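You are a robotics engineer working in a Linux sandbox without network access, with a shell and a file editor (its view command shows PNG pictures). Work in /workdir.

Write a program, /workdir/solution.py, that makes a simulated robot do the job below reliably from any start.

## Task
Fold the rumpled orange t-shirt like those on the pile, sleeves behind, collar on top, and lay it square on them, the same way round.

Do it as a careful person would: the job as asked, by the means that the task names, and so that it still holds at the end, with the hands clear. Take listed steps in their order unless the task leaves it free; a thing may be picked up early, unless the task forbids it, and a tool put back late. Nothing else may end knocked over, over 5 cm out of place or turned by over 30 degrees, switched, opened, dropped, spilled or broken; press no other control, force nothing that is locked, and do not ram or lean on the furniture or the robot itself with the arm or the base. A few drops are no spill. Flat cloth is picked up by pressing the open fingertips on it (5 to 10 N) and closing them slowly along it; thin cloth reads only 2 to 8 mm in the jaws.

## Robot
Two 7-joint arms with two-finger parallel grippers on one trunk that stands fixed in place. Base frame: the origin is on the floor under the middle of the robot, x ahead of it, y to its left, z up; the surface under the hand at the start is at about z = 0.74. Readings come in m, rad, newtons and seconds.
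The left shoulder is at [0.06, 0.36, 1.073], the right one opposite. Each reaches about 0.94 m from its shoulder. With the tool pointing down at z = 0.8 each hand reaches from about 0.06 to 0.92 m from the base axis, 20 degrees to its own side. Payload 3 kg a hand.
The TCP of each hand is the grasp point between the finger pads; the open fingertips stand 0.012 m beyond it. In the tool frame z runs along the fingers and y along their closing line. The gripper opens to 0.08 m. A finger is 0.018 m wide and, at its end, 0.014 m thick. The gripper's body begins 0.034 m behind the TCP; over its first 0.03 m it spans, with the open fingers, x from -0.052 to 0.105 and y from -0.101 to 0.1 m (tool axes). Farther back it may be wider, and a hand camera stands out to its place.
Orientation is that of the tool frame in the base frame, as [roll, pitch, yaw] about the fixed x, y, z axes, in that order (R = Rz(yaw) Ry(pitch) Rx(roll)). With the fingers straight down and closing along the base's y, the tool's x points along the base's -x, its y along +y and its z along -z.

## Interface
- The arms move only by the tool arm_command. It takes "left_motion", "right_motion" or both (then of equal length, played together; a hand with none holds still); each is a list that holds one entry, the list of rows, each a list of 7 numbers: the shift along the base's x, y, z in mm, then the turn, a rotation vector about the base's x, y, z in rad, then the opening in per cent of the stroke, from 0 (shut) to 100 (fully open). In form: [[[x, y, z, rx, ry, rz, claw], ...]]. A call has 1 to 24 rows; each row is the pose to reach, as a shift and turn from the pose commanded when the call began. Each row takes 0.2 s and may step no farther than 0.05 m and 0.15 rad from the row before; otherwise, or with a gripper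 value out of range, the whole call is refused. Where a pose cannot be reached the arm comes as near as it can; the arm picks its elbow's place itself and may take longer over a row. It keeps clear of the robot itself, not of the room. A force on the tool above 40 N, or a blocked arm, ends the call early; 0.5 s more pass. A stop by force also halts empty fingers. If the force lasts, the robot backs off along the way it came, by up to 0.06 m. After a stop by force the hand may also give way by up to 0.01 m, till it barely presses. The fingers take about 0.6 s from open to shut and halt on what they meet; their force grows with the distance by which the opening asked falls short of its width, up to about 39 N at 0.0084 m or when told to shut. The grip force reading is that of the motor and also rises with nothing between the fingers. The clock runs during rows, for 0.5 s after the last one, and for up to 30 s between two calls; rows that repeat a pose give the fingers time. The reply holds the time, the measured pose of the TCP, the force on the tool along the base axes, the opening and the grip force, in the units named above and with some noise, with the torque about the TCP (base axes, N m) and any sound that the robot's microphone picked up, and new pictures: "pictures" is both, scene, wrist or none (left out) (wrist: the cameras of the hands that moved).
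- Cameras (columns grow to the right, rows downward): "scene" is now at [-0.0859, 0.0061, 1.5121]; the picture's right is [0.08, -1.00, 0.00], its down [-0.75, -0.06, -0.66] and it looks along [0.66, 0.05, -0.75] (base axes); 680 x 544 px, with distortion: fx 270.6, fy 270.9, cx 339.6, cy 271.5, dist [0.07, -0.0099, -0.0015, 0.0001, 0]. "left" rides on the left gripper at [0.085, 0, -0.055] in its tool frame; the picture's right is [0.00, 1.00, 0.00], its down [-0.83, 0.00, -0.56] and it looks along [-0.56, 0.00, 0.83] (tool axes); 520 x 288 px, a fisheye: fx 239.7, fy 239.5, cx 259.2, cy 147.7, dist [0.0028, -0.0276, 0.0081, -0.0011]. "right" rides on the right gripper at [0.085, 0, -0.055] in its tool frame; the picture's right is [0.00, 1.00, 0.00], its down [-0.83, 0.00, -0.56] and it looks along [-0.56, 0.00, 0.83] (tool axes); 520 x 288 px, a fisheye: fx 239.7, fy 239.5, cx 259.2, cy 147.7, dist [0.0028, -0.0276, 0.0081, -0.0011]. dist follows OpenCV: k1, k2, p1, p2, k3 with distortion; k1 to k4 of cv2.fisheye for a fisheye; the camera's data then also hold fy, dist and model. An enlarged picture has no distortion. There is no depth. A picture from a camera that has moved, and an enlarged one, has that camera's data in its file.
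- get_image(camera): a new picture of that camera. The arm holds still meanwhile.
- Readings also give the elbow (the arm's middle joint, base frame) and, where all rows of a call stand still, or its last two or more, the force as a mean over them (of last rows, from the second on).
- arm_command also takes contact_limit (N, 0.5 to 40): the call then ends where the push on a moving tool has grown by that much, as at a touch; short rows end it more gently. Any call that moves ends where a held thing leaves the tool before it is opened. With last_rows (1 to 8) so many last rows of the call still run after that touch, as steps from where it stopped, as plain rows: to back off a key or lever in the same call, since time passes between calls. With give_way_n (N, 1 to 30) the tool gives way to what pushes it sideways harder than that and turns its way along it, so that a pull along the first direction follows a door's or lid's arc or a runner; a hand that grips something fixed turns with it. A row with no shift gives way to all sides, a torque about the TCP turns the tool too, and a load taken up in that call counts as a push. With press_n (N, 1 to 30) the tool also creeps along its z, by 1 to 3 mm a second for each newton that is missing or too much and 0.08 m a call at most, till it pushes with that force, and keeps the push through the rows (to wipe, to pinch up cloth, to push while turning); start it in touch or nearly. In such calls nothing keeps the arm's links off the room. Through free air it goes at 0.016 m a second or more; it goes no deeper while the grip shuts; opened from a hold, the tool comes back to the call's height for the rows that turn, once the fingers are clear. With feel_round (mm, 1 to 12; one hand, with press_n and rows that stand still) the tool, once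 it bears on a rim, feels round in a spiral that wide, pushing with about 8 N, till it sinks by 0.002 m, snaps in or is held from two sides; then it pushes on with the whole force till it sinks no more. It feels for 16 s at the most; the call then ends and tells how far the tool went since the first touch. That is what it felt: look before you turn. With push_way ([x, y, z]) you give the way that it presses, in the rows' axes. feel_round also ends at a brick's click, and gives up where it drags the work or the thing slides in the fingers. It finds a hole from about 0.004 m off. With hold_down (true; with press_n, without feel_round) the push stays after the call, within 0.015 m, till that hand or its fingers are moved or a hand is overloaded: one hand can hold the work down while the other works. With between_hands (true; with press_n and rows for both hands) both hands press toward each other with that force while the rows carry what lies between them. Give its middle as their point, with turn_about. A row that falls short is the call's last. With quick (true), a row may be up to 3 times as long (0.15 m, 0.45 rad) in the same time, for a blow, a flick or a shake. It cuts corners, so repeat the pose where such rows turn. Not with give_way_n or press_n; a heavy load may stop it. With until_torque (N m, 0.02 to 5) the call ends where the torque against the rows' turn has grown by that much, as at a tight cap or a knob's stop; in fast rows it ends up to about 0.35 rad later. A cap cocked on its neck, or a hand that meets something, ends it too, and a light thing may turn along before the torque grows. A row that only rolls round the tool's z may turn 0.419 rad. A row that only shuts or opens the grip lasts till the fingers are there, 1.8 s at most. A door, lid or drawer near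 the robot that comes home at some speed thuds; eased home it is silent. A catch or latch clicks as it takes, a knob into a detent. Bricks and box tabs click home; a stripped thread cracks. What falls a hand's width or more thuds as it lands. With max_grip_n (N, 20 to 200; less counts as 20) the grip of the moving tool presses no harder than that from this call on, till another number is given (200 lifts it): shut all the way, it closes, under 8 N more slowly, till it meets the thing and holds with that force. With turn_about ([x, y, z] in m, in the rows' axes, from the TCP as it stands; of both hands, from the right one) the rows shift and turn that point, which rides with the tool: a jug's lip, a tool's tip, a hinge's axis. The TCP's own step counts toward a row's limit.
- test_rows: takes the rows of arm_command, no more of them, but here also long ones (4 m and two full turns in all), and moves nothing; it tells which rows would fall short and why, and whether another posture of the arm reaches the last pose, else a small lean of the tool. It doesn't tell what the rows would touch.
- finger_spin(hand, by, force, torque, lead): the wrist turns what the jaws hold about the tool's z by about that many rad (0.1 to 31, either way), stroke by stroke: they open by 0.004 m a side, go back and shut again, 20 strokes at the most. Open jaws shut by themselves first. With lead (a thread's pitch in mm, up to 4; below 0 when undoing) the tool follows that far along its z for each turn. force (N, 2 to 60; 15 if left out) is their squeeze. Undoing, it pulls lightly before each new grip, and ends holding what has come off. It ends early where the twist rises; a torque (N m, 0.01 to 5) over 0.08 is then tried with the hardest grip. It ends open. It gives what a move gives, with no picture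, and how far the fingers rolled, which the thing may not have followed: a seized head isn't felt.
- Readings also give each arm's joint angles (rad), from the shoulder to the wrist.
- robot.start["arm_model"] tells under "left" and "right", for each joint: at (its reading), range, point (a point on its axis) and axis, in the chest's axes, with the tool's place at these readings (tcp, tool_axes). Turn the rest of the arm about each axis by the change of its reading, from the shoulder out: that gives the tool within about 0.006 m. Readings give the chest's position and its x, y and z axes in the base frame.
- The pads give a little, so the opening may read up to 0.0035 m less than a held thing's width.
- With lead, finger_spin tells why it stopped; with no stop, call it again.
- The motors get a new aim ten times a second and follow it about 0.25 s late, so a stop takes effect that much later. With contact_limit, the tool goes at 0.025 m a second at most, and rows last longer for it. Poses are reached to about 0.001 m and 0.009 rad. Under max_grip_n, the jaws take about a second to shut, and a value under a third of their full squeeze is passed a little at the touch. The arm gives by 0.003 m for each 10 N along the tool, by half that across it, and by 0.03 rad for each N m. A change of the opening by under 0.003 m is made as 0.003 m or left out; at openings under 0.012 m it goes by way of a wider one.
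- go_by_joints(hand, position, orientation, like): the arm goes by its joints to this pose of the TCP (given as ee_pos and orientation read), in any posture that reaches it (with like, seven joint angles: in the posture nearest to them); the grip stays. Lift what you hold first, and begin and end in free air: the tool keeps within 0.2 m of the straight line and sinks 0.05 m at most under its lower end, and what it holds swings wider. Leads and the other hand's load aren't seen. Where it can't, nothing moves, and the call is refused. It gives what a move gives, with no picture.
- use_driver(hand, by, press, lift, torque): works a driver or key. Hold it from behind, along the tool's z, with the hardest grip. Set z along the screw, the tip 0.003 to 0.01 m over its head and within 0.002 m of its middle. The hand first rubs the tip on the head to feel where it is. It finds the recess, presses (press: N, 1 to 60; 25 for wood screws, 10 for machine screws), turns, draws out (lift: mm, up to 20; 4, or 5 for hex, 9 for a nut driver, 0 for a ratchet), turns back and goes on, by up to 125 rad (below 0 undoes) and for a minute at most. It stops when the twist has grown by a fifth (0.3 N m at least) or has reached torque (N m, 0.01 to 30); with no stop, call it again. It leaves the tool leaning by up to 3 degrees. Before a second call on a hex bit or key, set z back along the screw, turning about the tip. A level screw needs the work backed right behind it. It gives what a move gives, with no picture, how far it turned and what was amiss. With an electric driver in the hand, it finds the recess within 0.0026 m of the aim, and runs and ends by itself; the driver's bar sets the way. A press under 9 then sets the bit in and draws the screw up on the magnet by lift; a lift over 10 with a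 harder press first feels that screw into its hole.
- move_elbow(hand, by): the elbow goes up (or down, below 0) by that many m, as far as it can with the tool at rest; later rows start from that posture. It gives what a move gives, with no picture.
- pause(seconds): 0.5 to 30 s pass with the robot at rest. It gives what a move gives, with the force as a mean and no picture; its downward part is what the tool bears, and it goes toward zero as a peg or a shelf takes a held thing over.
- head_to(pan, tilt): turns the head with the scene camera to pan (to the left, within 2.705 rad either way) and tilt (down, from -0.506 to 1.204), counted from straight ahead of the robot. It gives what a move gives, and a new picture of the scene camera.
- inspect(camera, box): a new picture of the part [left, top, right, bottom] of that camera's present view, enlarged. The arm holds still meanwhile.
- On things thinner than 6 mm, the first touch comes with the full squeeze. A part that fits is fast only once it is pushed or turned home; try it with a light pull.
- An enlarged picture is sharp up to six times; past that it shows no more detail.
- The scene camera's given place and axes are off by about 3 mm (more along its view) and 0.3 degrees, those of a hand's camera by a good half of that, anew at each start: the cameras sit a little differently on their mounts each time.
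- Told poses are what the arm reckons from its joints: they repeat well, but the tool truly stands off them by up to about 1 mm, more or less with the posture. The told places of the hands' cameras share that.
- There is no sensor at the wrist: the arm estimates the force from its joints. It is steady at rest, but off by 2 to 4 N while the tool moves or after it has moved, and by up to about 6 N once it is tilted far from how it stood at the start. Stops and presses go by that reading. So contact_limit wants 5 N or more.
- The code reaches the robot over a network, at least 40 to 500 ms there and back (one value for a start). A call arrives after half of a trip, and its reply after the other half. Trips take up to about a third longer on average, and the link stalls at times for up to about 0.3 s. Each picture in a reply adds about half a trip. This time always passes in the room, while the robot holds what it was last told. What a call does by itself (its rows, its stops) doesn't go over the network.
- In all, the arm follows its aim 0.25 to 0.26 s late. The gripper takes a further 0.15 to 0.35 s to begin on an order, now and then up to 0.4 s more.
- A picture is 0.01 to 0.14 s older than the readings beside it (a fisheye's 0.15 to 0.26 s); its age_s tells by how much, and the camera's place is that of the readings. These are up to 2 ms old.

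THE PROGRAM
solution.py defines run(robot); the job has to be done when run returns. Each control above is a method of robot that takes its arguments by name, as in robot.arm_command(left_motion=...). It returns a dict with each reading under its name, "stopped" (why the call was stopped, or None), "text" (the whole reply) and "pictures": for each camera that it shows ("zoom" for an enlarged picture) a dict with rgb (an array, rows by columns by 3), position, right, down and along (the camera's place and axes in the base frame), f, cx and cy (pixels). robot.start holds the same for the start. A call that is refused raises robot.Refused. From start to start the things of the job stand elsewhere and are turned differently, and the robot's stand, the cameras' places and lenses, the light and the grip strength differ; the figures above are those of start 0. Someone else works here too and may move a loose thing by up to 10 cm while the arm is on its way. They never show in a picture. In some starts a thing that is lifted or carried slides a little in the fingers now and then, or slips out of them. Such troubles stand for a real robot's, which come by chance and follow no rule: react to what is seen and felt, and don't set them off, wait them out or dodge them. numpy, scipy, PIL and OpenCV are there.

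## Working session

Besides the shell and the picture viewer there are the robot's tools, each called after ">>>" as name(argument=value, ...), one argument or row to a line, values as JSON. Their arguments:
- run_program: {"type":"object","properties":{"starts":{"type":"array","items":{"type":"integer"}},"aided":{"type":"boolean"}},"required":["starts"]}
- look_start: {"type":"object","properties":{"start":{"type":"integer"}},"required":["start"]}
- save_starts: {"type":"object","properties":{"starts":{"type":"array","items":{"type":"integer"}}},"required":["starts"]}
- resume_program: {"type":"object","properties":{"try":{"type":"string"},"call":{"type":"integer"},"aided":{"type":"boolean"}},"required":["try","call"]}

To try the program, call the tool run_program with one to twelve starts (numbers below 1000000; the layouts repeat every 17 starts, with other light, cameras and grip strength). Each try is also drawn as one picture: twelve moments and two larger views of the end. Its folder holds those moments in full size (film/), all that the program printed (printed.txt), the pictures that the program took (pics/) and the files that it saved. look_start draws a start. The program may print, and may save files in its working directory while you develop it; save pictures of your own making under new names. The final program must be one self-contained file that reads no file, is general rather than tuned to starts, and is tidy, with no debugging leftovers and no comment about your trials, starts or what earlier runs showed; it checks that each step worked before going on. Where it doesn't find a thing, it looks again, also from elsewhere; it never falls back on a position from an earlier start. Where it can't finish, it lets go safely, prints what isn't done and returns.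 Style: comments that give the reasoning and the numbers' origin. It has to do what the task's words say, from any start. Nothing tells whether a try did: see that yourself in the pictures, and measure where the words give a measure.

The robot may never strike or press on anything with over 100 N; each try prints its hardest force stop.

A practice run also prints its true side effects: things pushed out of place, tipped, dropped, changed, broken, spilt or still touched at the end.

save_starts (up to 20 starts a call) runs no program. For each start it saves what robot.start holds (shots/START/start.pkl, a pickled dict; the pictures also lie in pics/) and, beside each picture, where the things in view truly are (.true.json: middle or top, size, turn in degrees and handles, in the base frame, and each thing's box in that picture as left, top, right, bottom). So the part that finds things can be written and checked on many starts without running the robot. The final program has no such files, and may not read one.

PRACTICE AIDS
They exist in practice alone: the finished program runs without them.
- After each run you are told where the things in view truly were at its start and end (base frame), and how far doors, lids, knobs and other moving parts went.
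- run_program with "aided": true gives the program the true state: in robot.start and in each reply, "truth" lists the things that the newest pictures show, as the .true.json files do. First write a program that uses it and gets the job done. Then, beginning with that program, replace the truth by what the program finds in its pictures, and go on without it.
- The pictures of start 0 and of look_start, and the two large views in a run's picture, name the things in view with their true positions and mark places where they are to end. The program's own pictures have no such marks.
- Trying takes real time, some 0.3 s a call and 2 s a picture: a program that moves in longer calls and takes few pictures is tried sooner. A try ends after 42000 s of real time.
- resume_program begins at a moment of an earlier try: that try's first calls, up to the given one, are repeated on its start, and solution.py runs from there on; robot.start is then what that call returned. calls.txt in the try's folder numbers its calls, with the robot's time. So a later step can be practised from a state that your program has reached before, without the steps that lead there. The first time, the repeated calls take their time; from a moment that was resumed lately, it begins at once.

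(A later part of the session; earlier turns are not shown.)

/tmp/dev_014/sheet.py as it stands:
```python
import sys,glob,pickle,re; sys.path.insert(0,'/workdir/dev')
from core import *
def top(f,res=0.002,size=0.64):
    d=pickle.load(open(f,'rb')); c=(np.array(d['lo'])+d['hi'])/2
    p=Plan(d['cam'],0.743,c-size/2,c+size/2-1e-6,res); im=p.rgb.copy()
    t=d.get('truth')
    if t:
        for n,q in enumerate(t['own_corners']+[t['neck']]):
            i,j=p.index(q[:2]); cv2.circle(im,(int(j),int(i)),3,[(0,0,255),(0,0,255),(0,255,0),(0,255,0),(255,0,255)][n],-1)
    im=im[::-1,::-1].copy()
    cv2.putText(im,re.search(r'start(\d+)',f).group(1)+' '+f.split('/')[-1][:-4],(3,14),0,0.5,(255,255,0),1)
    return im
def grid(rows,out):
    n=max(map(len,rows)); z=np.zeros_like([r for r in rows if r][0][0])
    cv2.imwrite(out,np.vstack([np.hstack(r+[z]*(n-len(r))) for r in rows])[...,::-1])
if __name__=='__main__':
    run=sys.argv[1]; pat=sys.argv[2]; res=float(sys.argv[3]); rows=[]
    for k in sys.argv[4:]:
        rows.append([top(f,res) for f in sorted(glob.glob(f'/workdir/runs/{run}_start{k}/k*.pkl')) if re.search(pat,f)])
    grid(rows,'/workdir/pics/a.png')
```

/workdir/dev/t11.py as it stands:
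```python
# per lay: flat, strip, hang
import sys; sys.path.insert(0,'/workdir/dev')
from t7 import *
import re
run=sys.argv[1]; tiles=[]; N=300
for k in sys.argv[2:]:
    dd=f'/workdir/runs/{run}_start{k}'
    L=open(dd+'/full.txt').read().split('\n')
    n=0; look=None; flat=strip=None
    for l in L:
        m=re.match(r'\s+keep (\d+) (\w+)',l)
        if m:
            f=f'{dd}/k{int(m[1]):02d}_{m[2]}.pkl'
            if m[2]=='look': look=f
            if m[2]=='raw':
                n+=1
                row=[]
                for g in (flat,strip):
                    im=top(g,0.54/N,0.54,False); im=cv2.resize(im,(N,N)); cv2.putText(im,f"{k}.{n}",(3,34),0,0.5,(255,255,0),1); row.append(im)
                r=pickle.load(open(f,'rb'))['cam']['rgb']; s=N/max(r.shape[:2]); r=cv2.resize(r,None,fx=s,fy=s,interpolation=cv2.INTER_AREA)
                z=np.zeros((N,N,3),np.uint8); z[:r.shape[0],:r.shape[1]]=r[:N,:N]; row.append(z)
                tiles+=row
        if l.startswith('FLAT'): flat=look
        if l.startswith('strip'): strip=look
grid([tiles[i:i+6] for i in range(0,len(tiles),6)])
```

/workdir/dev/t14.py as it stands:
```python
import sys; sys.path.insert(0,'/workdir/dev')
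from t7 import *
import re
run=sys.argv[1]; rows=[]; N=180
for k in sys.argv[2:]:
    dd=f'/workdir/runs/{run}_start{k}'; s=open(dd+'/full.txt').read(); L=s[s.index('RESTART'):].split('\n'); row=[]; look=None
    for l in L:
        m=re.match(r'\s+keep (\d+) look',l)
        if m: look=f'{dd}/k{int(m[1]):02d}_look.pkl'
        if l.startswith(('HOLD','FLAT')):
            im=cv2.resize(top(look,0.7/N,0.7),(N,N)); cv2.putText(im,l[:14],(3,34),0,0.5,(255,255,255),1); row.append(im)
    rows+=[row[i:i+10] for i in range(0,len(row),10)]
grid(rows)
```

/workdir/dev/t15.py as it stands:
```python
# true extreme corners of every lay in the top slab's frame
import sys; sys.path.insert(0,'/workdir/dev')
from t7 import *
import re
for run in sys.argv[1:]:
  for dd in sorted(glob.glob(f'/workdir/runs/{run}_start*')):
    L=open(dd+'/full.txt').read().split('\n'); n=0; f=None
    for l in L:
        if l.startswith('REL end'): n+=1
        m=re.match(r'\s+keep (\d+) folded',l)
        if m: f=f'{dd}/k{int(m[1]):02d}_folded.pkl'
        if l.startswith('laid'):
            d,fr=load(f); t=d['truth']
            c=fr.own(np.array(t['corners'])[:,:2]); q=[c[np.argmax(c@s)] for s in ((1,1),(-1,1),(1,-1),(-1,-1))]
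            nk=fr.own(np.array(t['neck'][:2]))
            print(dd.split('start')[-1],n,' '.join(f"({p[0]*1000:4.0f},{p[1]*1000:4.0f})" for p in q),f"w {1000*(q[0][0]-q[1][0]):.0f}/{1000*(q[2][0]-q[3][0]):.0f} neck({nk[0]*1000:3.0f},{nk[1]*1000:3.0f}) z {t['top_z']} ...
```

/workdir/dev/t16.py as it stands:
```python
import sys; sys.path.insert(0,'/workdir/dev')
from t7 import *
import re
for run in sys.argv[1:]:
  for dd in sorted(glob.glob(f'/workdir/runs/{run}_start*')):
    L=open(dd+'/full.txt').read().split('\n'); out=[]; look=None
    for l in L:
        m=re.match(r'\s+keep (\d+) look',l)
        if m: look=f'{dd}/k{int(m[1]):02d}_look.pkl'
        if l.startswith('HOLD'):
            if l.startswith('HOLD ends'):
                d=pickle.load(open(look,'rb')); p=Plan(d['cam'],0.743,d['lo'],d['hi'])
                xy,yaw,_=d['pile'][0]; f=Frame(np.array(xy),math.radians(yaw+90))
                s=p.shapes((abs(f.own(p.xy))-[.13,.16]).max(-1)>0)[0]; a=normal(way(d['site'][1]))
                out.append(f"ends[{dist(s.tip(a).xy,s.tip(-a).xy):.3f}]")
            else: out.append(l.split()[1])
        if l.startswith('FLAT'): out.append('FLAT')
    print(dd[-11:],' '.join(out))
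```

>>> run_program(
  starts=[59,60,62,63,66,68,69,70,71,72,75,78],
  aided=true,
)

```text
start 59: the program ran to its end; ended at 256 s after 140 calls; force stops 0; side effects: none; picture: runs/036_start59/film.png
truly, at the start (base frame, m): orange t-shirt middle [0.527, 0.013, 0.768], its own corners (two of the hem, then the upper outer ends) [[0.511, -0.051, 0.742], [0.598, -0.019, 0.742], [0.624, 0.012, 0.741], [0.446, -0.034, 0.741]], the middle of its top edge [0.544, 0.113, 0.742], 20% lying open; folded orange t-shirt middle [0.568, -0.41, 0.771], turned -95.0 degrees; folded orange t-shirt middle [0.567, -0.411, 0.75], turned -98.0 degrees
truly, at the end (base frame, m): orange t-shirt middle [0.575, -0.414, 0.79], its own corners (two of the hem, then the upper outer ends) [[0.649, -0.39, 0.793], [0.638, -0.521, 0.756], [0.576, -0.511, 0.802], [0.661, -0.319, 0.788]], the middle of its top edge [0.683, -0.437, 0.783], 33% lying open; folded orange t-shirt middle [0.57, -0.41, 0.771], turned -96.0 degrees; folded orange t-shirt middle [0.568, -0.415, 0.75], turned -98.0 degrees
Not done neatly: the sides aren't folded straight
Not done neatly: the shirt doesn't lie square on the pile

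start 60: the program ran to its end; ended at 251 s after 140 calls; force stops 0; side effects: none; picture: runs/036_start60/film.png
truly, at the start (base frame, m): orange t-shirt middle [0.537, 0.023, 0.768], its own corners (two of the hem, then the upper outer ends) [[0.498, -0.03, 0.742], [0.59, -0.033, 0.742], [0.626, -0.014, 0.741], [0.444, 0.01, 0.741]], the middle of its top edge [0.59, 0.11, 0.742], 20% lying open; folded orange t-shirt middle [0.461, -0.435, 0.771], turned -99.0 degrees; folded orange t-shirt middle [0.459, -0.437, 0.75], turned -102.0 degrees
truly, at the end (base frame, m): orange t-shirt middle [0.475, -0.442, 0.791], its own corners (two of the hem, then the upper outer ends) [[0.534, -0.432, 0.791], [0.518, -0.553, 0.761], [0.511, -0.512, 0.793], [0.552, -0.347, 0.789]], the middle of its top edge [0.588, -0.467, 0.771], 34% lying open; folded orange t-shirt middle [0.463, -0.437, 0.771], turned -101.0 degrees; folded orange t-shirt middle [0.46, -0.441, 0.75], turned -102.0 degrees
Not done neatly: the sides aren't folded straight
Not done neatly: the shirt doesn't lie square on the pile
Not done neatly: the shirt's chest or collar isn't smooth

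start 62: the program ran to its end; ended at 463 s after 167 calls; force stops 0; side effects: none; picture: runs/036_start62/film.png
truly, at the start (base frame, m): orange t-shirt middle [0.589, -0.114, 0.768], its own corners (two of the hem, then the upper outer ends) [[0.582, -0.179, 0.742], [0.663, -0.137, 0.742], [0.685, -0.103, 0.741], [0.515, -0.171, 0.741]], the middle of its top edge [0.594, -0.013, 0.742], 20% lying open; folded orange t-shirt middle [0.639, -0.432, 0.771], turned -84.0 degrees; folded orange t-shirt middle [0.639, -0.425, 0.75], turned -86.0 degrees
truly, at the end (base frame, m): orange t-shirt middle [0.552, 0.087, 0.753], its own corners (two of the hem, then the upper outer ends) [[0.584, 0.232, 0.742], [0.5, 0.113, 0.742], [0.535, -0.147, 0.757], [0.576, 0.287, 0.746]], the middle of its top edge [0.464, 0.069, 0.742], 39% lying open; folded orange t-shirt middle [0.639, -0.432, 0.771], turned -84.0 degrees; folded orange t-shirt middle [0.639, -0.425, 0.75], turned -86.0 degrees
Not done: the shirt could not be spread out

start 63: the program ran to its end; ended at 236 s after 118 calls; force stops 0; side effects: none; picture: runs/036_start63/film.png
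truly, at the start (base frame, m): orange t-shirt middle [0.605, 0.096, 0.768], its own corners (two of the hem, then the upper outer ends) [[0.575, 0.038, 0.742], [0.666, 0.048, 0.742], [0.699, 0.073, 0.741], [0.516, 0.069, 0.741]], the middle of its top edge [0.645, 0.19, 0.742], 20% lying open; folded orange t-shirt middle [0.525, -0.298, 0.771], turned -93.0 degrees; folded orange t-shirt middle [0.523, -0.298, 0.75], turned -96.0 degrees
truly, at the end (base frame, m): orange t-shirt middle [0.522, -0.31, 0.787], its own corners (two of the hem, then the upper outer ends) [[0.61, -0.273, 0.791], [0.603, -0.411, 0.743], [0.568, -0.431, 0.741], [0.575, -0.202, 0.788]], the middle of its top edge [0.625, -0.322, 0.784], 33% lying open; folded orange t-shirt middle [0.525, -0.3, 0.771], turned -95.0 degrees; folded orange t-shirt middle [0.522, -0.303, 0.75], turned -96.0 degrees
Not done neatly: the sides aren't folded straight
Not done neatly: the shirt doesn't lie square on the pile

start 66: the program ran to its end; ended at 375 s after 166 calls; force stops 0; side effects: none; picture: runs/036_start66/film.png
truly, at the start (base frame, m): orange t-shirt middle [0.516, 0.04, 0.768], its own corners (two of the hem, then the upper outer ends) [[0.519, -0.025, 0.742], [0.593, 0.029, 0.742], [0.609, 0.067, 0.741], [0.452, -0.028, 0.741]], the middle of its top edge [0.504, 0.141, 0.742], 20% lying open; folded orange t-shirt middle [0.497, -0.406, 0.771], turned -109.0 degrees; folded orange t-shirt middle [0.495, -0.4, 0.75], turned -111.0 degrees
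truly, at the end (base frame, m): orange t-shirt middle [0.526, 0.037, 0.754], its own corners (two of the hem, then the upper outer ends) [[0.572, 0.2, 0.741], [0.472, 0.106, 0.783], [0.514, -0.139, 0.759], [0.472, 0.209, 0.744]], the middle of its top edge [0.411, 0.002, 0.742], 44% lying open; folded orange t-shirt middle [0.497, -0.406, 0.771], turned -109.0 degrees; folded orange t-shirt middle [0.495, -0.4, 0.75], turned -111.0 degrees
Not done: the shirt could not be spread out

start 68: the program ran to its end; ended at 244 s after 132 calls; force stops 0; side effects: none; picture: runs/036_start68/film.png
truly, at the start (base frame, m): orange t-shirt middle [0.578, -0.022, 0.768], its own corners (two of the hem, then the upper outer ends) [[0.558, -0.084, 0.742], [0.646, -0.058, 0.742], [0.674, -0.029, 0.741], [0.494, -0.064, 0.741]], the middle of its top edge [0.601, 0.077, 0.742], 20% lying open; folded orange t-shirt middle [0.529, -0.428, 0.771], turned -58.0 degrees; folded orange t-shirt middle [0.525, -0.43, 0.75], turned -61.0 degrees
truly, at the end (base frame, m): orange t-shirt middle [0.531, -0.426, 0.794], its own corners (two of the hem, then the upper outer ends) [[0.578, -0.366, 0.798], [0.604, -0.417, 0.792], [0.601, -0.453, 0.793], [0.517, -0.333, 0.786]], the middle of its top edge [0.623, -0.363, 0.783], 30% lying open; folded orange t-shirt middle [0.529, -0.429, 0.771], turned -60.0 degrees; folded orange t-shirt middle [0.526, -0.434, 0.75], turned -61.0 degrees
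Not done neatly: the sides aren't folded straight
Not done neatly: the shirt doesn't lie square on the pile

start 69: the program ran to its end; ended at 242 s after 126 calls; force stops 0; side effects: none; picture: runs/036_start69/film.png
truly, at the start (base frame, m): orange t-shirt middle [0.414, 0.098, 0.768], its own corners (two of the hem, then the upper outer ends) [[0.387, 0.038, 0.742], [0.478, 0.054, 0.742], [0.509, 0.081, 0.741], [0.326, 0.065, 0.741]], the middle of its top edge [0.447, 0.194, 0.742], 21% lying open; folded orange t-shirt middle [0.411, -0.374, 0.771], turned -57.0 degrees; folded orange t-shirt middle [0.406, -0.375, 0.75], turned -59.0 degrees
truly, at the end (base frame, m): orange t-shirt middle [0.409, -0.366, 0.794], its own corners (two of the hem, then the upper outer ends) [[0.449, -0.324, 0.791], [0.495, -0.371, 0.789], [0.512, -0.415, 0.79], [0.393, -0.26, 0.784]], the middle of its top edge [0.503, -0.306, 0.783], 31% lying open; folded orange t-shirt middle [0.411, -0.374, 0.771], turned -57.0 degrees; folded orange t-shirt middle [0.406, -0.375, 0.75], turned -59.0 degrees
Not done neatly: the sides aren't folded straight
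Not done neatly: the shirt doesn't lie square on the pile

start 70: the program ran to its end; ended at 258 s after 138 calls; force stops 0; side effects: none; picture: runs/036_start70/film.png
truly, at the start (base frame, m): orange t-shirt middle [0.529, -0.112, 0.768], its own corners (two of the hem, then the upper outer ends) [[0.507, -0.173, 0.742], [0.596, -0.151, 0.742], [0.625, -0.123, 0.741], [0.444, -0.15, 0.741]], the middle of its top edge [0.557, -0.014, 0.742], 20% lying open; folded orange t-shirt middle [0.582, -0.482, 0.771], turned -120.0 degrees; folded orange t-shirt middle [0.58, -0.474, 0.75], turned -123.0 degrees
truly, at the end (base frame, m): orange t-shirt middle [0.597, -0.49, 0.794], its own corners (two of the hem, then the upper outer ends) [[0.673, -0.504, 0.795], [0.631, -0.566, 0.789], [0.586, -0.593, 0.79], [0.675, -0.447, 0.79]], the middle of its top edge [0.692, -0.545, 0.77], 29% lying open; folded orange t-shirt middle [0.584, -0.482, 0.771], turned -123.0 degrees; folded orange t-shirt middle [0.581, -0.476, 0.75], turned -123.0 degrees
Not done neatly: the sides aren't folded straight
Not done neatly: the shirt doesn't lie square on the pile

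start 71: the program ran to its end; ended at 283 s after 136 calls; force stops 0; side effects: none; picture: runs/036_start71/film.png
truly, at the start (base frame, m): orange t-shirt middle [0.481, 0.085, 0.768], its own corners (two of the hem, then the upper outer ends) [[0.483, 0.02, 0.742], [0.558, 0.074, 0.742], [0.574, 0.111, 0.741], [0.416, 0.018, 0.741]], the middle of its top edge [0.47, 0.187, 0.742], 20% lying open; folded orange t-shirt middle [0.452, -0.391, 0.771], turned -104.0 degrees; folded orange t-shirt middle [0.451, -0.39, 0.75], turned -106.0 degrees
truly, at the end (base frame, m): orange t-shirt middle [0.477, -0.401, 0.793], its own corners (two of the hem, then the upper outer ends) [[0.561, -0.354, 0.789], [0.491, -0.506, 0.755], [0.494, -0.485, 0.799], [0.542, -0.31, 0.79]], the middle of its top edge [0.575, -0.441, 0.762], 31% lying open; folded orange t-shirt middle [0.455, -0.391, 0.771], turned -106.0 degrees; folded orange t-shirt middle [0.453, -0.391, 0.75], turned -107.0 degrees
Not done neatly: the sides aren't folded straight
Not done neatly: the shirt doesn't lie square on the pile
Not done neatly: the shirt's chest or collar isn't smooth

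start 72: the program ran to its end; ended at 323 s after 138 calls; force stops 0; side effects: none; picture: runs/036_start72/film.png
truly, at the start (base frame, m): orange t-shirt middle [0.706, 0.048, 0.768], its own corners (two of the hem, then the upper outer ends) [[0.716, -0.017, 0.742], [0.784, 0.046, 0.742], [0.796, 0.085, 0.741], [0.65, -0.026, 0.741]], the middle of its top edge [0.683, 0.147, 0.742], 20% lying open; folded orange t-shirt middle [0.706, -0.412, 0.771], turned -74.0 degrees; folded orange t-shirt middle [0.704, -0.404, 0.75], turned -76.0 degrees
truly, at the end (base frame, m): orange t-shirt middle [0.707, -0.419, 0.793], its own corners (two of the hem, then the upper outer ends) [[0.763, -0.399, 0.791], [0.794, -0.502, 0.742], [0.764, -0.495, 0.794], [0.72, -0.331, 0.8]], the middle of its top edge [0.813, -0.382, 0.781], 31% lying open; folded orange t-shirt middle [0.704, -0.417, 0.771], turned -77.0 degrees; folded orange t-shirt middle [0.704, -0.411, 0.75], turned -78.0 degrees
Not done neatly: the sides aren't folded straight
Not done neatly: the shirt doesn't lie square on the pile

start 75: the program ran to its end; ended at 234 s after 116 calls; force stops 0; side effects: none; picture: runs/036_start75/film.png
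truly, at the start (base frame, m): orange t-shirt middle [0.58, 0.14, 0.768], its own corners (two of the hem, then the upper outer ends) [[0.579, 0.075, 0.742], [0.656, 0.124, 0.742], [0.675, 0.16, 0.741], [0.512, 0.077, 0.741]], the middle of its top edge [0.576, 0.242, 0.742], 21% lying open; folded orange t-shirt middle [0.615, -0.278, 0.771], turned -123.0 degrees; folded orange t-shirt middle [0.614, -0.27, 0.75], turned -126.0 degrees
truly, at the end (base frame, m): orange t-shirt middle [0.622, -0.279, 0.795], its own corners (two of the hem, then the upper outer ends) [[0.687, -0.285, 0.79], [0.662, -0.343, 0.791], [0.602, -0.372, 0.794], [0.711, -0.218, 0.772]], the middle of its top edge [0.717, -0.342, 0.772], 31% lying open; folded orange t-shirt middle [0.61, -0.275, 0.771], turned -124.0 degrees; folded orange t-shirt middle [0.606, -0.269, 0.75], turned -125.0 degrees
Not done neatly: the sides aren't folded straight
Not done neatly: the shirt doesn't lie square on the pile

start 78: the program ran to its end; ended at 305 s after 121 calls; force stops 0; side effects: none; picture: runs/036_start78/film.png
truly, at the start (base frame, m): orange t-shirt middle [0.588, -0.052, 0.768], its own corners (two of the hem, then the upper outer ends) [[0.571, -0.115, 0.742], [0.658, -0.085, 0.742], [0.685, -0.055, 0.741], [0.506, -0.097, 0.741]], the middle of its top edge [0.607, 0.048, 0.742], 20% lying open; folded orange t-shirt middle [0.589, -0.36, 0.771], turned -113.0 degrees; folded orange t-shirt middle [0.587, -0.351, 0.75], turned -116.0 degrees
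truly, at the end (base frame, m): orange t-shirt middle [0.599, 0.042, 0.757], its own corners (two of the hem, then the upper outer ends) [[0.755, 0.107, 0.745], [0.641, 0.084, 0.742], [0.481, 0.088, 0.757], [0.699, 0.005, 0.742]], the middle of its top edge [0.501, 0.05, 0.741], 38% lying open; folded orange t-shirt middle [0.59, -0.359, 0.771], turned -115.0 degrees; folded orange t-shirt middle [0.587, -0.353, 0.75], turned -117.0 degrees
Not done: stopped in row 4 (left hand): the held thing left the tool; the commanded pose is now the measured one
Not done neatly: the sides aren't folded straight
```

```bash
cd /workdir; grep -H -E "^(strip|lift)" runs/036_start*/full.txt | cut -c9-170; python3 dev/t16.py 036;  python3 dev/t11.py 036 59 60 63 68 69 70 71 72 75
```

```text
_start59/full.txt:strip [[65, 78, 85, 91, 94, 95, 102, 110], [115, 140, 119, 92, 85, 92, 102, 113]]
_start59/full.txt:lift 0.097 -0.069 0.225 -0.037 [0.0075, 0.0036]
_start60/full.txt:strip [[68, 77, 85, 90, 91, 91, 99, 104], [88, 90, 89, 92, 95, 100, 103, 105]]
_start60/full.txt:lift 0.09 -0.063 0.211 -0.004 [0.0065, 0.0061]
_start63/full.txt:strip [[73, 83, 91, 95, 98, 100, 111, 117], [103, 99, 92, 88, 82, 82, 93, 105]]
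_start63/full.txt:lift 0.097 -0.064 0.227 -0.03 [0.0045, 0.0063]
_start68/full.txt:strip [[68, 76, 82, 87, 90, 91, 101, 108], [97, 94, 94, 93, 95, 98, 108, 112]]
_start68/full.txt:lift 0.094 -0.061 0.22 -0.005 [0.0073, 0.004]
_start69/full.txt:strip [[64, 74, 80, 84, 87, 90, 98, 103], [108, 101, 94, 95, 92, 98, 108, 117]]
_start69/full.txt:lift 0.095 -0.056 0.221 0.0 [0.0071, 0.0053]
_start70/full.txt:strip [[51, 64, 75, 84, 90, 94, 104, 113], [90, 91, 91, 89, 87, 85, 96, 109]]
_start70/full.txt:lift 0.096 -0.064 0.224 -0.042 [0.005, 0.0047]
_start71/full.txt:strip [[74, 83, 90, 95, 97, 97, 105, 111], [98, 98, 93, 91, 86, 76, 87, 97]]
_start71/full.txt:lift 0.09 -0.064 0.212 -0.039 [0.0061, 0.0045]
_start72/full.txt:strip [[80, 83, 86, 86, 86, 86, 90, 93], [149, 130, 100, 95, 91, 103, 111, 112]]
_start72/full.txt:lift 0.087 -0.06 0.206 0.023 [0.0025, 0.004]
_start75/full.txt:strip [[82, 86, 90, 92, 92, 88, 95, 100], [127, 121, 94, 85, 90, 94, 101, 109]]
_start75/full.txt:lift 0.09 -0.063 0.211 0.023 [0.0059, 0.0047]
_start78/full.txt:strip [[89, 93, 95, 97, 98, 94, 100, 103], [91, 93, 92, 95, 89, 100, 112, 123]]
_start78/full.txt:lift 0.097 -0.066 0.227 0.048 [0.0068, 0.0068]
036_start59 rope ends[0.487] hem FLAT
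036_start60 rope ends[0.481] hem FLAT
036_start62 rope ends[0.501] sleeves hem hem hem rope ends[0.494] sleeves hem hem hem rope rope
036_start63 rope ends[0.488] hem FLAT
036_start66 rope ends[0.493] sleeves sleeves rope ends[0.474] sleeves hem rope rope ends[0.483] sleeves hem rope
036_start68 rope ends[0.492] hem FLAT
036_start69 rope ends[0.477] hem FLAT
036_start70 rope ends[0.479] hem FLAT
036_start71 rope ends[0.462] hem FLAT
036_start72 rope ends[0.469] hem FLAT
036_start75 rope ends[0.449] hem FLAT
036_start78 rope ends[0.489] sleeves hem FLAT
```

View /workdir/pics/a.png

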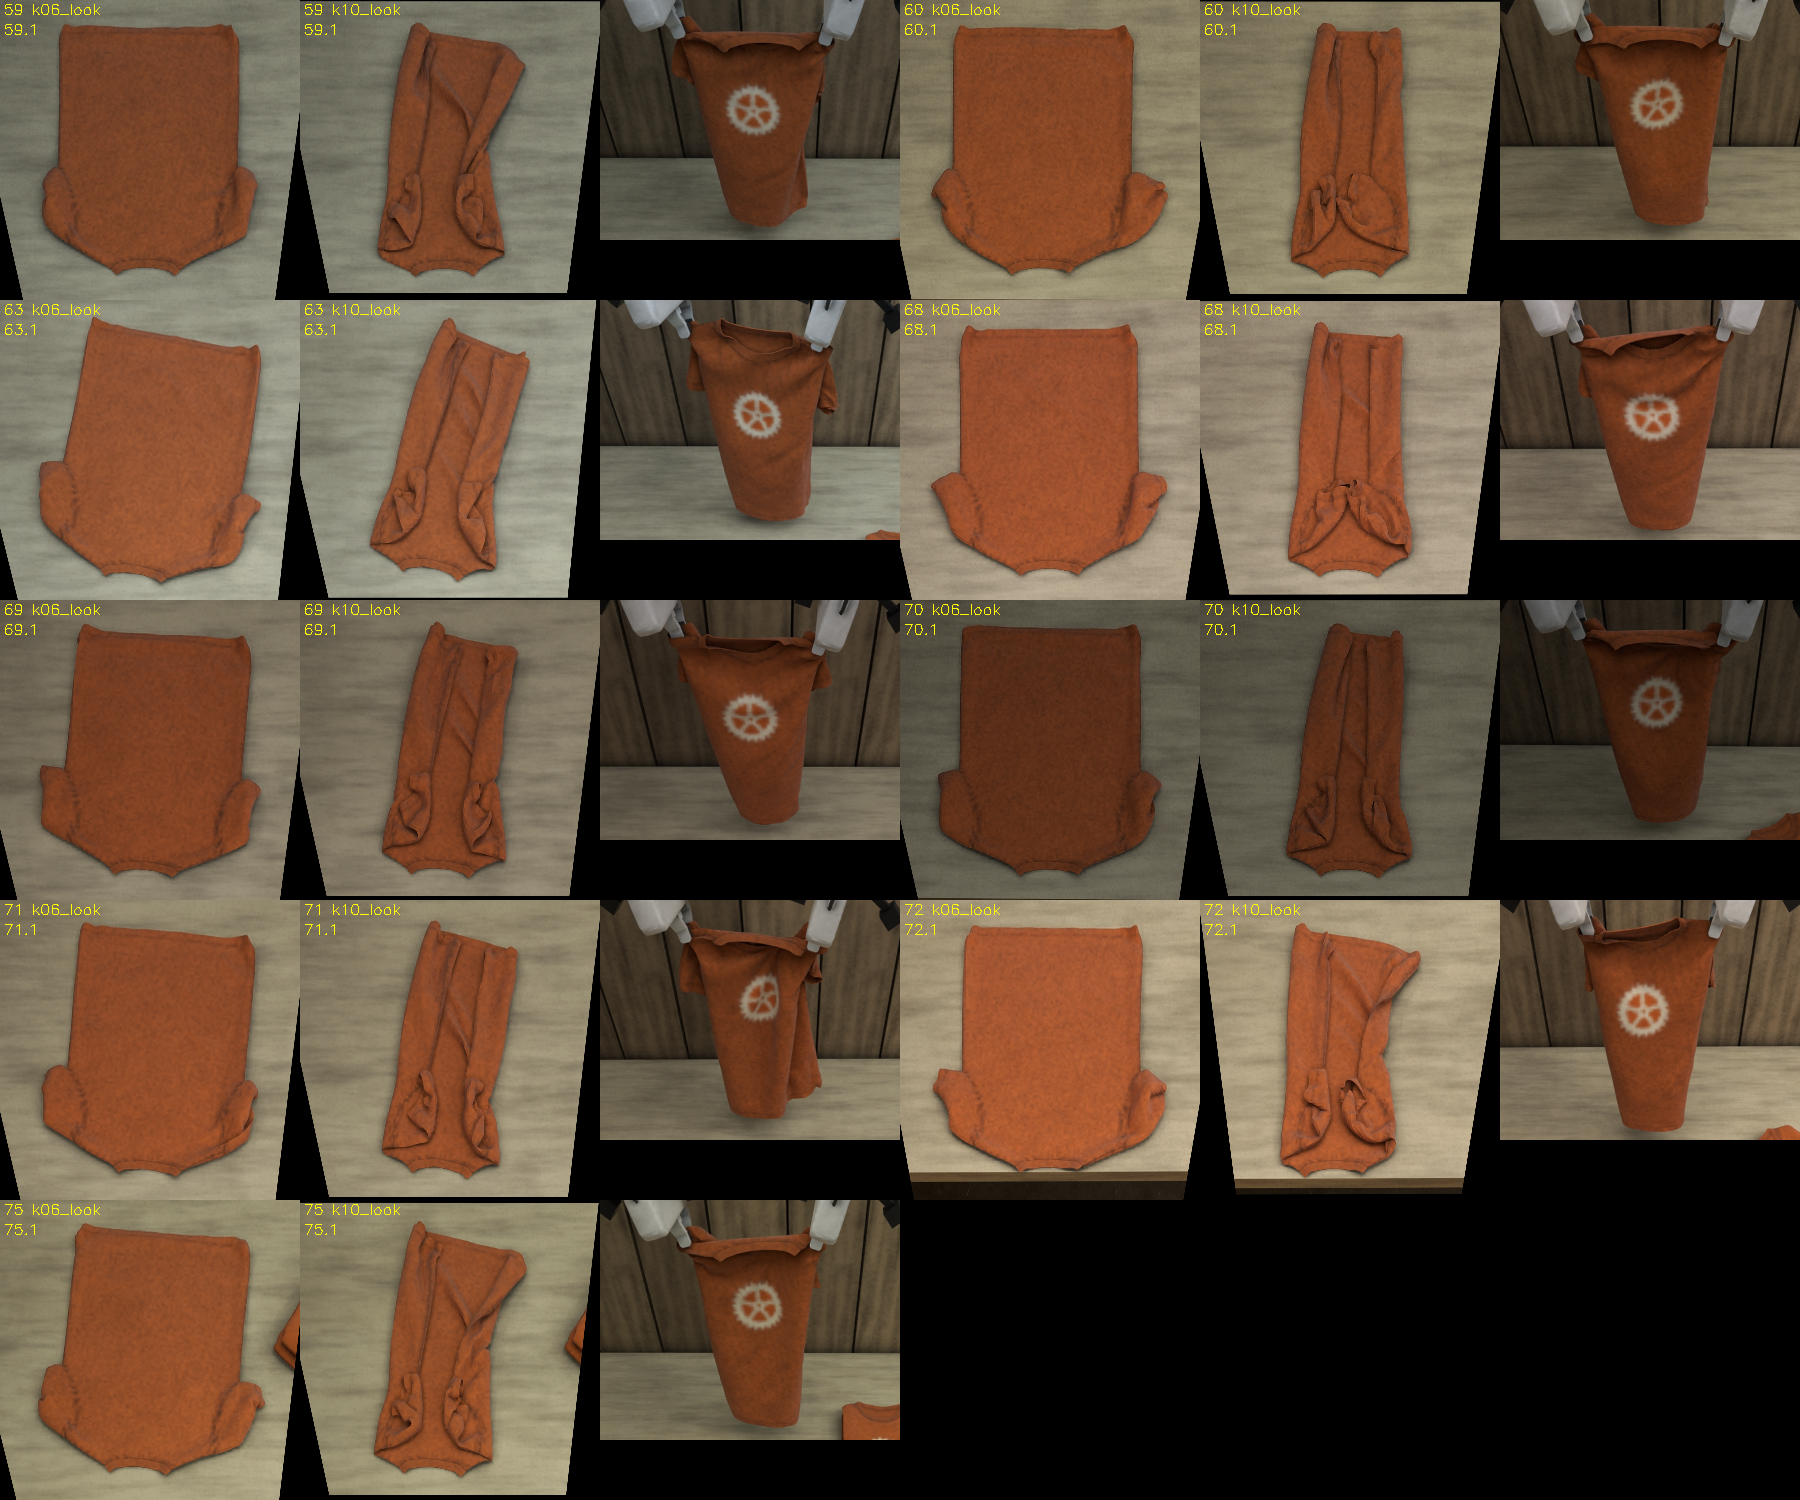

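```bash
cd /workdir; python3 dev/sheet.py 036 'k(07|08|09|10)_look' 0.0024,0.54 59 72 75 68; cp pics/a.png pics/b.png; sed -i "s/L=s\[s.index('RESTART'):\]/L=s[max(0,s.find('RESTART')):]/" dev/t14.py; python3 dev/t14.py 036 62 66; cp pics/a.png pics/c.png; python3 dev/t15.py 036; grep -h "stroke at" runs/036*/full.txt; grep -E "^(HOLD|MISHAP)|   (hem|flat) " runs/036_start6[26]/full.txt | cut -c14-100
```

```text
59 1 ( 108, 109) (-111,  85) (  96,-100) (-128, -78) w 219/225 neck(-15,115) z 0.816 open 0.33 | low [-0.128 -0.106] high [0.106 0.127] shift [0.004 0.021] top 0.022 out 0.038 shading 0.039 0.029
59 1 ( 107, 110) (-112,  85) (  96, -99) (-128, -78) w 220/224 neck(-15,115) z 0.816 open 0.34 | low [-0.129 -0.108] high [0.106 0.127] shift [0.004 0.021] top 0.02 out 0.039 shading 0.038 0.029
59 1 ( 107, 110) (-112,  85) (  96, -99) (-134, -71) w 220/230 neck(-15,115) z 0.816 open 0.34 | low [-0.129 -0.106] high [0.106 0.128] shift [0.004 0.023] top 0.022 out 0.038 shading 0.039 0.029
60 1 ( 113, 121) ( -97, 104) (  94, -91) (-133, -81) w 210/227 neck( -2,128) z 0.818 open 0.34 | low [-0.129 -0.103] high [0.108 0.135] shift [0.006 0.037] top 0.021 out 0.038 shading 0.04 0.028
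60 1 ( 110, 123) ( -97, 105) (  94, -89) (-133, -81) w 207/227 neck( -5,129) z 0.817 open 0.34 | low [-0.13 -0.103] high [0.106 0.136] shift [0.006 0.045] top 0.022 out 0.039 shading 0.049 0.028
60 1 ( 109, 123) ( -98, 105) (  94, -89) (-133, -81) w 207/227 neck( -5,129) z 0.817 open 0.34 | low [-0.13 -0.103] high [0.106 0.136] shift [0.005 0.045] top 0.021 out 0.038 shading 0.05 0.028
63 1 ( 103,  88) (-121,  91) (  96,-104) (-137, -82) w 224/233 neck(-13,102) z 0.819 open 0.34 | low [-0.139 -0.109] high [0.103 0.114] shift [-0.005 0.006] top 0.02 out 0.048 shading 0.03 0.026
68 1 ( 109,  90) (-105,  87) (  92,-102) ( -93,-105) w 214/185 neck(  8,106) z 0.819 open 0.29 | low [-0.106 -0.105] high [0.105 0.117] shift [0. 0.017] top 0.032 out 0.015 shading 0.033 0.027
68 1 ( 112,  94) (-101, 105) (  92,-100) ( -93,-100) w 213/184 neck( 10,113) z 0.817 open 0.3 | low [-0.107 -0.103] high [0.107 0.119] shift [-0.001 0.027] top 0.031 out 0.016 shading 0.027 0.027
69 1 ( 115,  94) (-109,  85) ( 103, -99) ( -92, -95) w 224/195 neck(  4,106) z 0.825 open 0.3 | low [-0.106 -0.104] high [0.11 0.112] shift [0.005 0.02 ] top 0.033 out 0.019 shading 0.04 0.027
69 1 ( 114,  99) (-109,  90) ( 103, -99) ( -92, -94) w 222/195 neck(  5,111) z 0.822 open 0.31 | low [-0.107 -0.104] high [0.111 0.114] shift [0.005 0.025] top 0.03 out 0.02 shading 0.033 0.027
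69 1 ( 114,  99) (-108,  96) ( 103, -98) ( -91, -93) w 222/194 neck(  7,114) z 0.821 open 0.31 | low [-0.105 -0.102] high [0.111 0.115] shift [0.006 0.028] top 0.03 out 0.02 shading 0.032 0.027
70 1 ( 110, 105) (-103, 114) (  84, -96) ( -80, -94) w 213/164 neck(  4,122) z 0.819 open 0.29 | low [-0.105 -0.099] high [0.107 0.131] shift [0.002 0.033] top 0.033 out 0.023 shading 0.034 0.027
70 1 ( 110, 107) (-106, 120) (  83, -94) ( -86, -84) w 216/168 neck(  3,124) z 0.818 open 0.3 | low [-0.106 -0.099] high [0.106 0.132] shift [0.002 0.043] top 0.031 out 0.024 shading 0.038 0.027
70 1 ( 110, 107) (-106, 121) (  82, -92) ( -85, -84) w 216/167 neck(  3,125) z 0.818 open 0.3 | low [-0.106 -0.099] high [0.105 0.132] shift [0.001 0.045] top 0.034 out 0.024 shading 0.036 0.027
71 1 (  92, 117) (-103, 127) (  96, -86) (-116, -68) w 196/211 neck(-17,129) z 0.822 open 0.32 | low [-0.113 -0.1 ] high [0.105 0.14 ] shift [-0.001 0.047] top 0.028 out 0.033 shading 0.058 0.027
71 1 (  93, 117) (-104, 128) (  96, -85) (-115, -67) w 197/211 neck(-16,129) z 0.823 open 0.32 | low [-0.114 -0.1 ] high [0.106 0.14 ] shift [-0. 0.052] top 0.026 out 0.032 shading 0.061 0.027
71 1 (  95, 119) (-105, 129) (  95, -80) (-115, -66) w 201/210 neck(-15,130) z 0.825 open 0.31 | low [-0.115 -0.101] high [0.107 0.139] shift [-0. 0.059] top 0.026 out 0.032 shading 0.055 0.027
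72 1 ( 102, 108) ( -97,  94) (  97,-101) (-101,-103) w 200/198 neck( 10,111) z 0.82 open 0.32 | low [-0.121 -0.107] high [0.102 0.119] shift [0.01 0.024] top 0.026 out 0.029 shading 0.036 0.027
72 1 ( 102, 109) ( -97,  98) (  96, -97) (-102,-102) w 199/198 neck(  8,114) z 0.821 open 0.32 | low [-0.122 -0.104] high [0.102 0.121] shift [0.009 0.031] top 0.024 out 0.03 shading 0.032 0.027
72 1 ( 102, 109) ( -97,  98) (  96, -97) (-102,-102) w 199/198 neck(  8,114) z 0.821 open 0.32 | low [-0.121 -0.104] high [0.102 0.122] shift [0.009 0.03 ] top 0.024 out 0.03 shading 0.032 0.027
75 1 ( 108, 117) ( -98, 114) ( 101, -84) ( -90, -92) w 207/191 neck(  3,127) z 0.822 open 0.3 | low [-0.103 -0.116] high [0.109 0.126] shift [-0.006 0.032] top 0.031 out 0.018 shading 0.031 0.028
   stroke at 0.0243 2.3
   stroke at 0.0226 1.5
   stroke at 0.0239 1.2
   stroke at 0.0255 2.2
   stroke at 0.0216 -1.3
   stroke at 0.0233 1.3
   stroke at 0.0232 0.1
   stroke at 0.0239 1.9
   stroke at 0.0242 2.8
   stroke at 0.0248 0.8
   stroke at 0.0225 0.3
   stroke at 0.0205 -0.6
   stroke at 0.0243 1.4
t62/full.txt:   hem 17.6
t62/full.txt:HOLD rope 0 
t62/full.txt:   hem 9.6
t62/full.txt:HOLD ends -0.13 
t62/full.txt:   hem 9.4
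t62/full.txt:HOLD sleeves 0.76 
t62/full.txt:   flat 2.9 2.9 [-0.08  -0.013  3.08 ]
t62/full.txt:   flat 2.9 3.4 [-0.006  0.323  0.032]
t62/full.txt:   flat 2.9 3.4 [-0.14   0.321 -0.054]
t62/full.txt:   flat 2.9 3.4 [-0.162  0.114 -1.458]
t62/full.txt:   flat 2.9 3.5 [0.069 0.322 0.001]
t62/full.txt:   hem 2.9
t62/full.txt:HOLD hem -0.14 
t62/full.txt:   flat 2.4 2.8 [-0.085  0.416 -0.358]
t62/full.txt:   flat 2.4 3.0 [-0.118  0.402 -0.423]
t62/full.txt:   flat 2.4 3.3 [-0.085 -0.013  3.111]
t62/full.txt:   flat 2.4 3.5 [ 0.083 -0.012 -3.134]
t62/full.txt:   flat 2.4 3.6 [ 0.03  -0.011 -3.132]
t62/full.txt:   hem 2.4
t62/full.txt:HOLD hem -0.02 
t62/full.txt:   flat 2.1 2.5 [0.205 0.322 1.335]
t62/full.txt:   flat 2.1 2.7 [-0.122  0.404 -0.38 ]
t62/full.txt:   flat 2.1 3.4 [ 0.084 -0.012 -3.107]
t62/full.txt:   flat 2.1 3.6 [-0.035 -0.011  3.119]
t62/full.txt:   flat 2.1 3.7 [ 0.037 -0.011 -3.128]
t62/full.txt:   hem 2.1
t62/full.txt:HOLD hem -0.02 
t62/full.txt:   flat 2.1 2.9 [-0.125  0.404 -0.391]
t62/full.txt:   flat 2.1 3.0 [0.205 0.327 1.285]
t62/full.txt:   flat 2.1 3.3 [-0.168  0.07  -1.56 ]
t62/full.txt:   flat 2.1 3.4 [-0.039 -0.011  3.114]
t62/full.txt:   flat 2.1 3.5 [ 0.032 -0.011 -3.125]
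t62/full.txt:HOLD rope 0 
t62/full.txt:   hem 6.9
t62/full.txt:HOLD ends 0.01 
t62/full.txt:   hem 9.0
t62/full.txt:HOLD sleeves -0.72 
t62/full.txt:   flat 2.8 2.6 [ 0.073 -0.013 -3.102]
t62/full.txt:   flat 2.8 2.9 [-0.086  0.323 -0.008]
t62/full.txt:   flat 2.8 3.4 [0.021 0.323 0.023]
t62/full.txt:   flat 2.8 3.6 [0.049 0.322 0.018]
t62/full.txt:   flat 2.8 3.7 [ 2.000e-03 -1.100e-02  3.134e+00]
t62/full.txt:   hem 2.8
t62/full.txt:HOLD hem 0.12 
t62/full.txt:   hem 3.9
t62/full.txt:HOLD hem -0.04 
t62/full.txt:   flat 3.0 2.5 [-0.105  0.422 -0.425]
t62/full.txt:   flat 3.0 2.5 [0.081 0.424 0.385]
t62/full.txt:   flat 3.0 2.9 [0.121 0.406 0.429]
t62/full.txt:   flat 3.0 3.3 [0.168 0.095 1.554]
t62/full.txt:   flat 3.0 3.4 [-0.17   0.092 -1.633]
t62/full.txt:   hem 3.0
t62/full.txt:HOLD hem -0.03 
t62/full.txt:   flat 1.3 2.5 [0.082 0.426 0.373]
t62/full.txt:   flat 1.3 2.9 [0.121 0.409 0.425]
t62/full.txt:   flat 1.3 3.0 [-0.077 -0.012 -3.116]
t62/full.txt:   flat 1.3 3.3 [ 0.03  -0.012 -3.14 ]
t62/full.txt:   flat 1.3 3.6 [0.169 0.123 1.532]
t62/full.txt:HOLD rope 0 
t62/full.txt:   hem 8.3
t62/full.txt:HOLD rope 0 
t66/full.txt:   hem 23.2
t66/full.txt:HOLD rope 0 
t66/full.txt:   hem 7.9
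t66/full.txt:HOLD ends -0.12 
t66/full.txt:   hem 11.2
t66/full.txt:HOLD sleeves 0.65 
t66/full.txt:   flat 2.8 3.0 [0.165 0.098 1.461]
t66/full.txt:   flat 2.8 3.3 [0.159 0.206 1.519]
t66/full.txt:   flat 2.8 3.4 [0.152 0.314 1.498]
t66/full.txt:   flat 2.8 3.5 [-0.17   0.073 -1.651]
t66/full.txt:   flat 2.8 3.5 [-0.186  0.231 -1.747]
t66/full.txt:   hem 2.8
t66/full.txt:HOLD sleeves 0.69 
t66/full.txt:   hem 7.8
t66/full.txt:HOLD rope 0 
t66/full.txt:   hem 8.4
t66/full.txt:HOLD ends -0.22 
t66/full.txt:   hem 9.7
t66/full.txt:HOLD sleeves 0.6 
t66/full.txt:   flat 1.9 2.6 [0.114 0.314 0.066]
t66/full.txt:   flat 1.9 3.0 [-0.065  0.316 -0.004]
t66/full.txt:   flat 1.9 3.3 [-0.168  0.071 -1.527]
t66/full.txt:   flat 1.9 3.4 [-0.086 -0.011  3.123]
t66/full.txt:   flat 1.9 3.5 [ 0.086 -0.012  3.125]
t66/full.txt:   hem 1.9
t66/full.txt:HOLD hem 0.11 
t66/full.txt:   flat 1.8 1.0 [-0.001  0.438 -0.015]
t66/full.txt:HOLD rope 0 face up
t66/full.txt:   hem 10.4
t66/full.txt:HOLD rope 0 
t66/full.txt:   hem 9.4
t66/full.txt:HOLD ends -0.21 
t66/full.txt:   hem 11.3
t66/full.txt:HOLD sleeves 0.79 
t66/full.txt:   flat 2.8 2.9 [-0.08  -0.011 -3.106]
t66/full.txt:   flat 2.8 3.0 [ 0.006 -0.012 -3.137]
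t66/full.txt:   flat 2.8 3.0 [0.099 0.318 0.032]
t66/full.txt:   flat 2.8 3.2 [-0.131  0.316  0.017]
t66/full.txt:   flat 2.8 3.4 [-0.005  0.317 -0.032]
t66/full.txt:   hem 2.8
t66/full.txt:HOLD hem -0.2 
t66/full.txt:   flat 2.5 1.1 [0.025 0.436 0.018]
t66/full.txt:HOLD rope 0 face up
```

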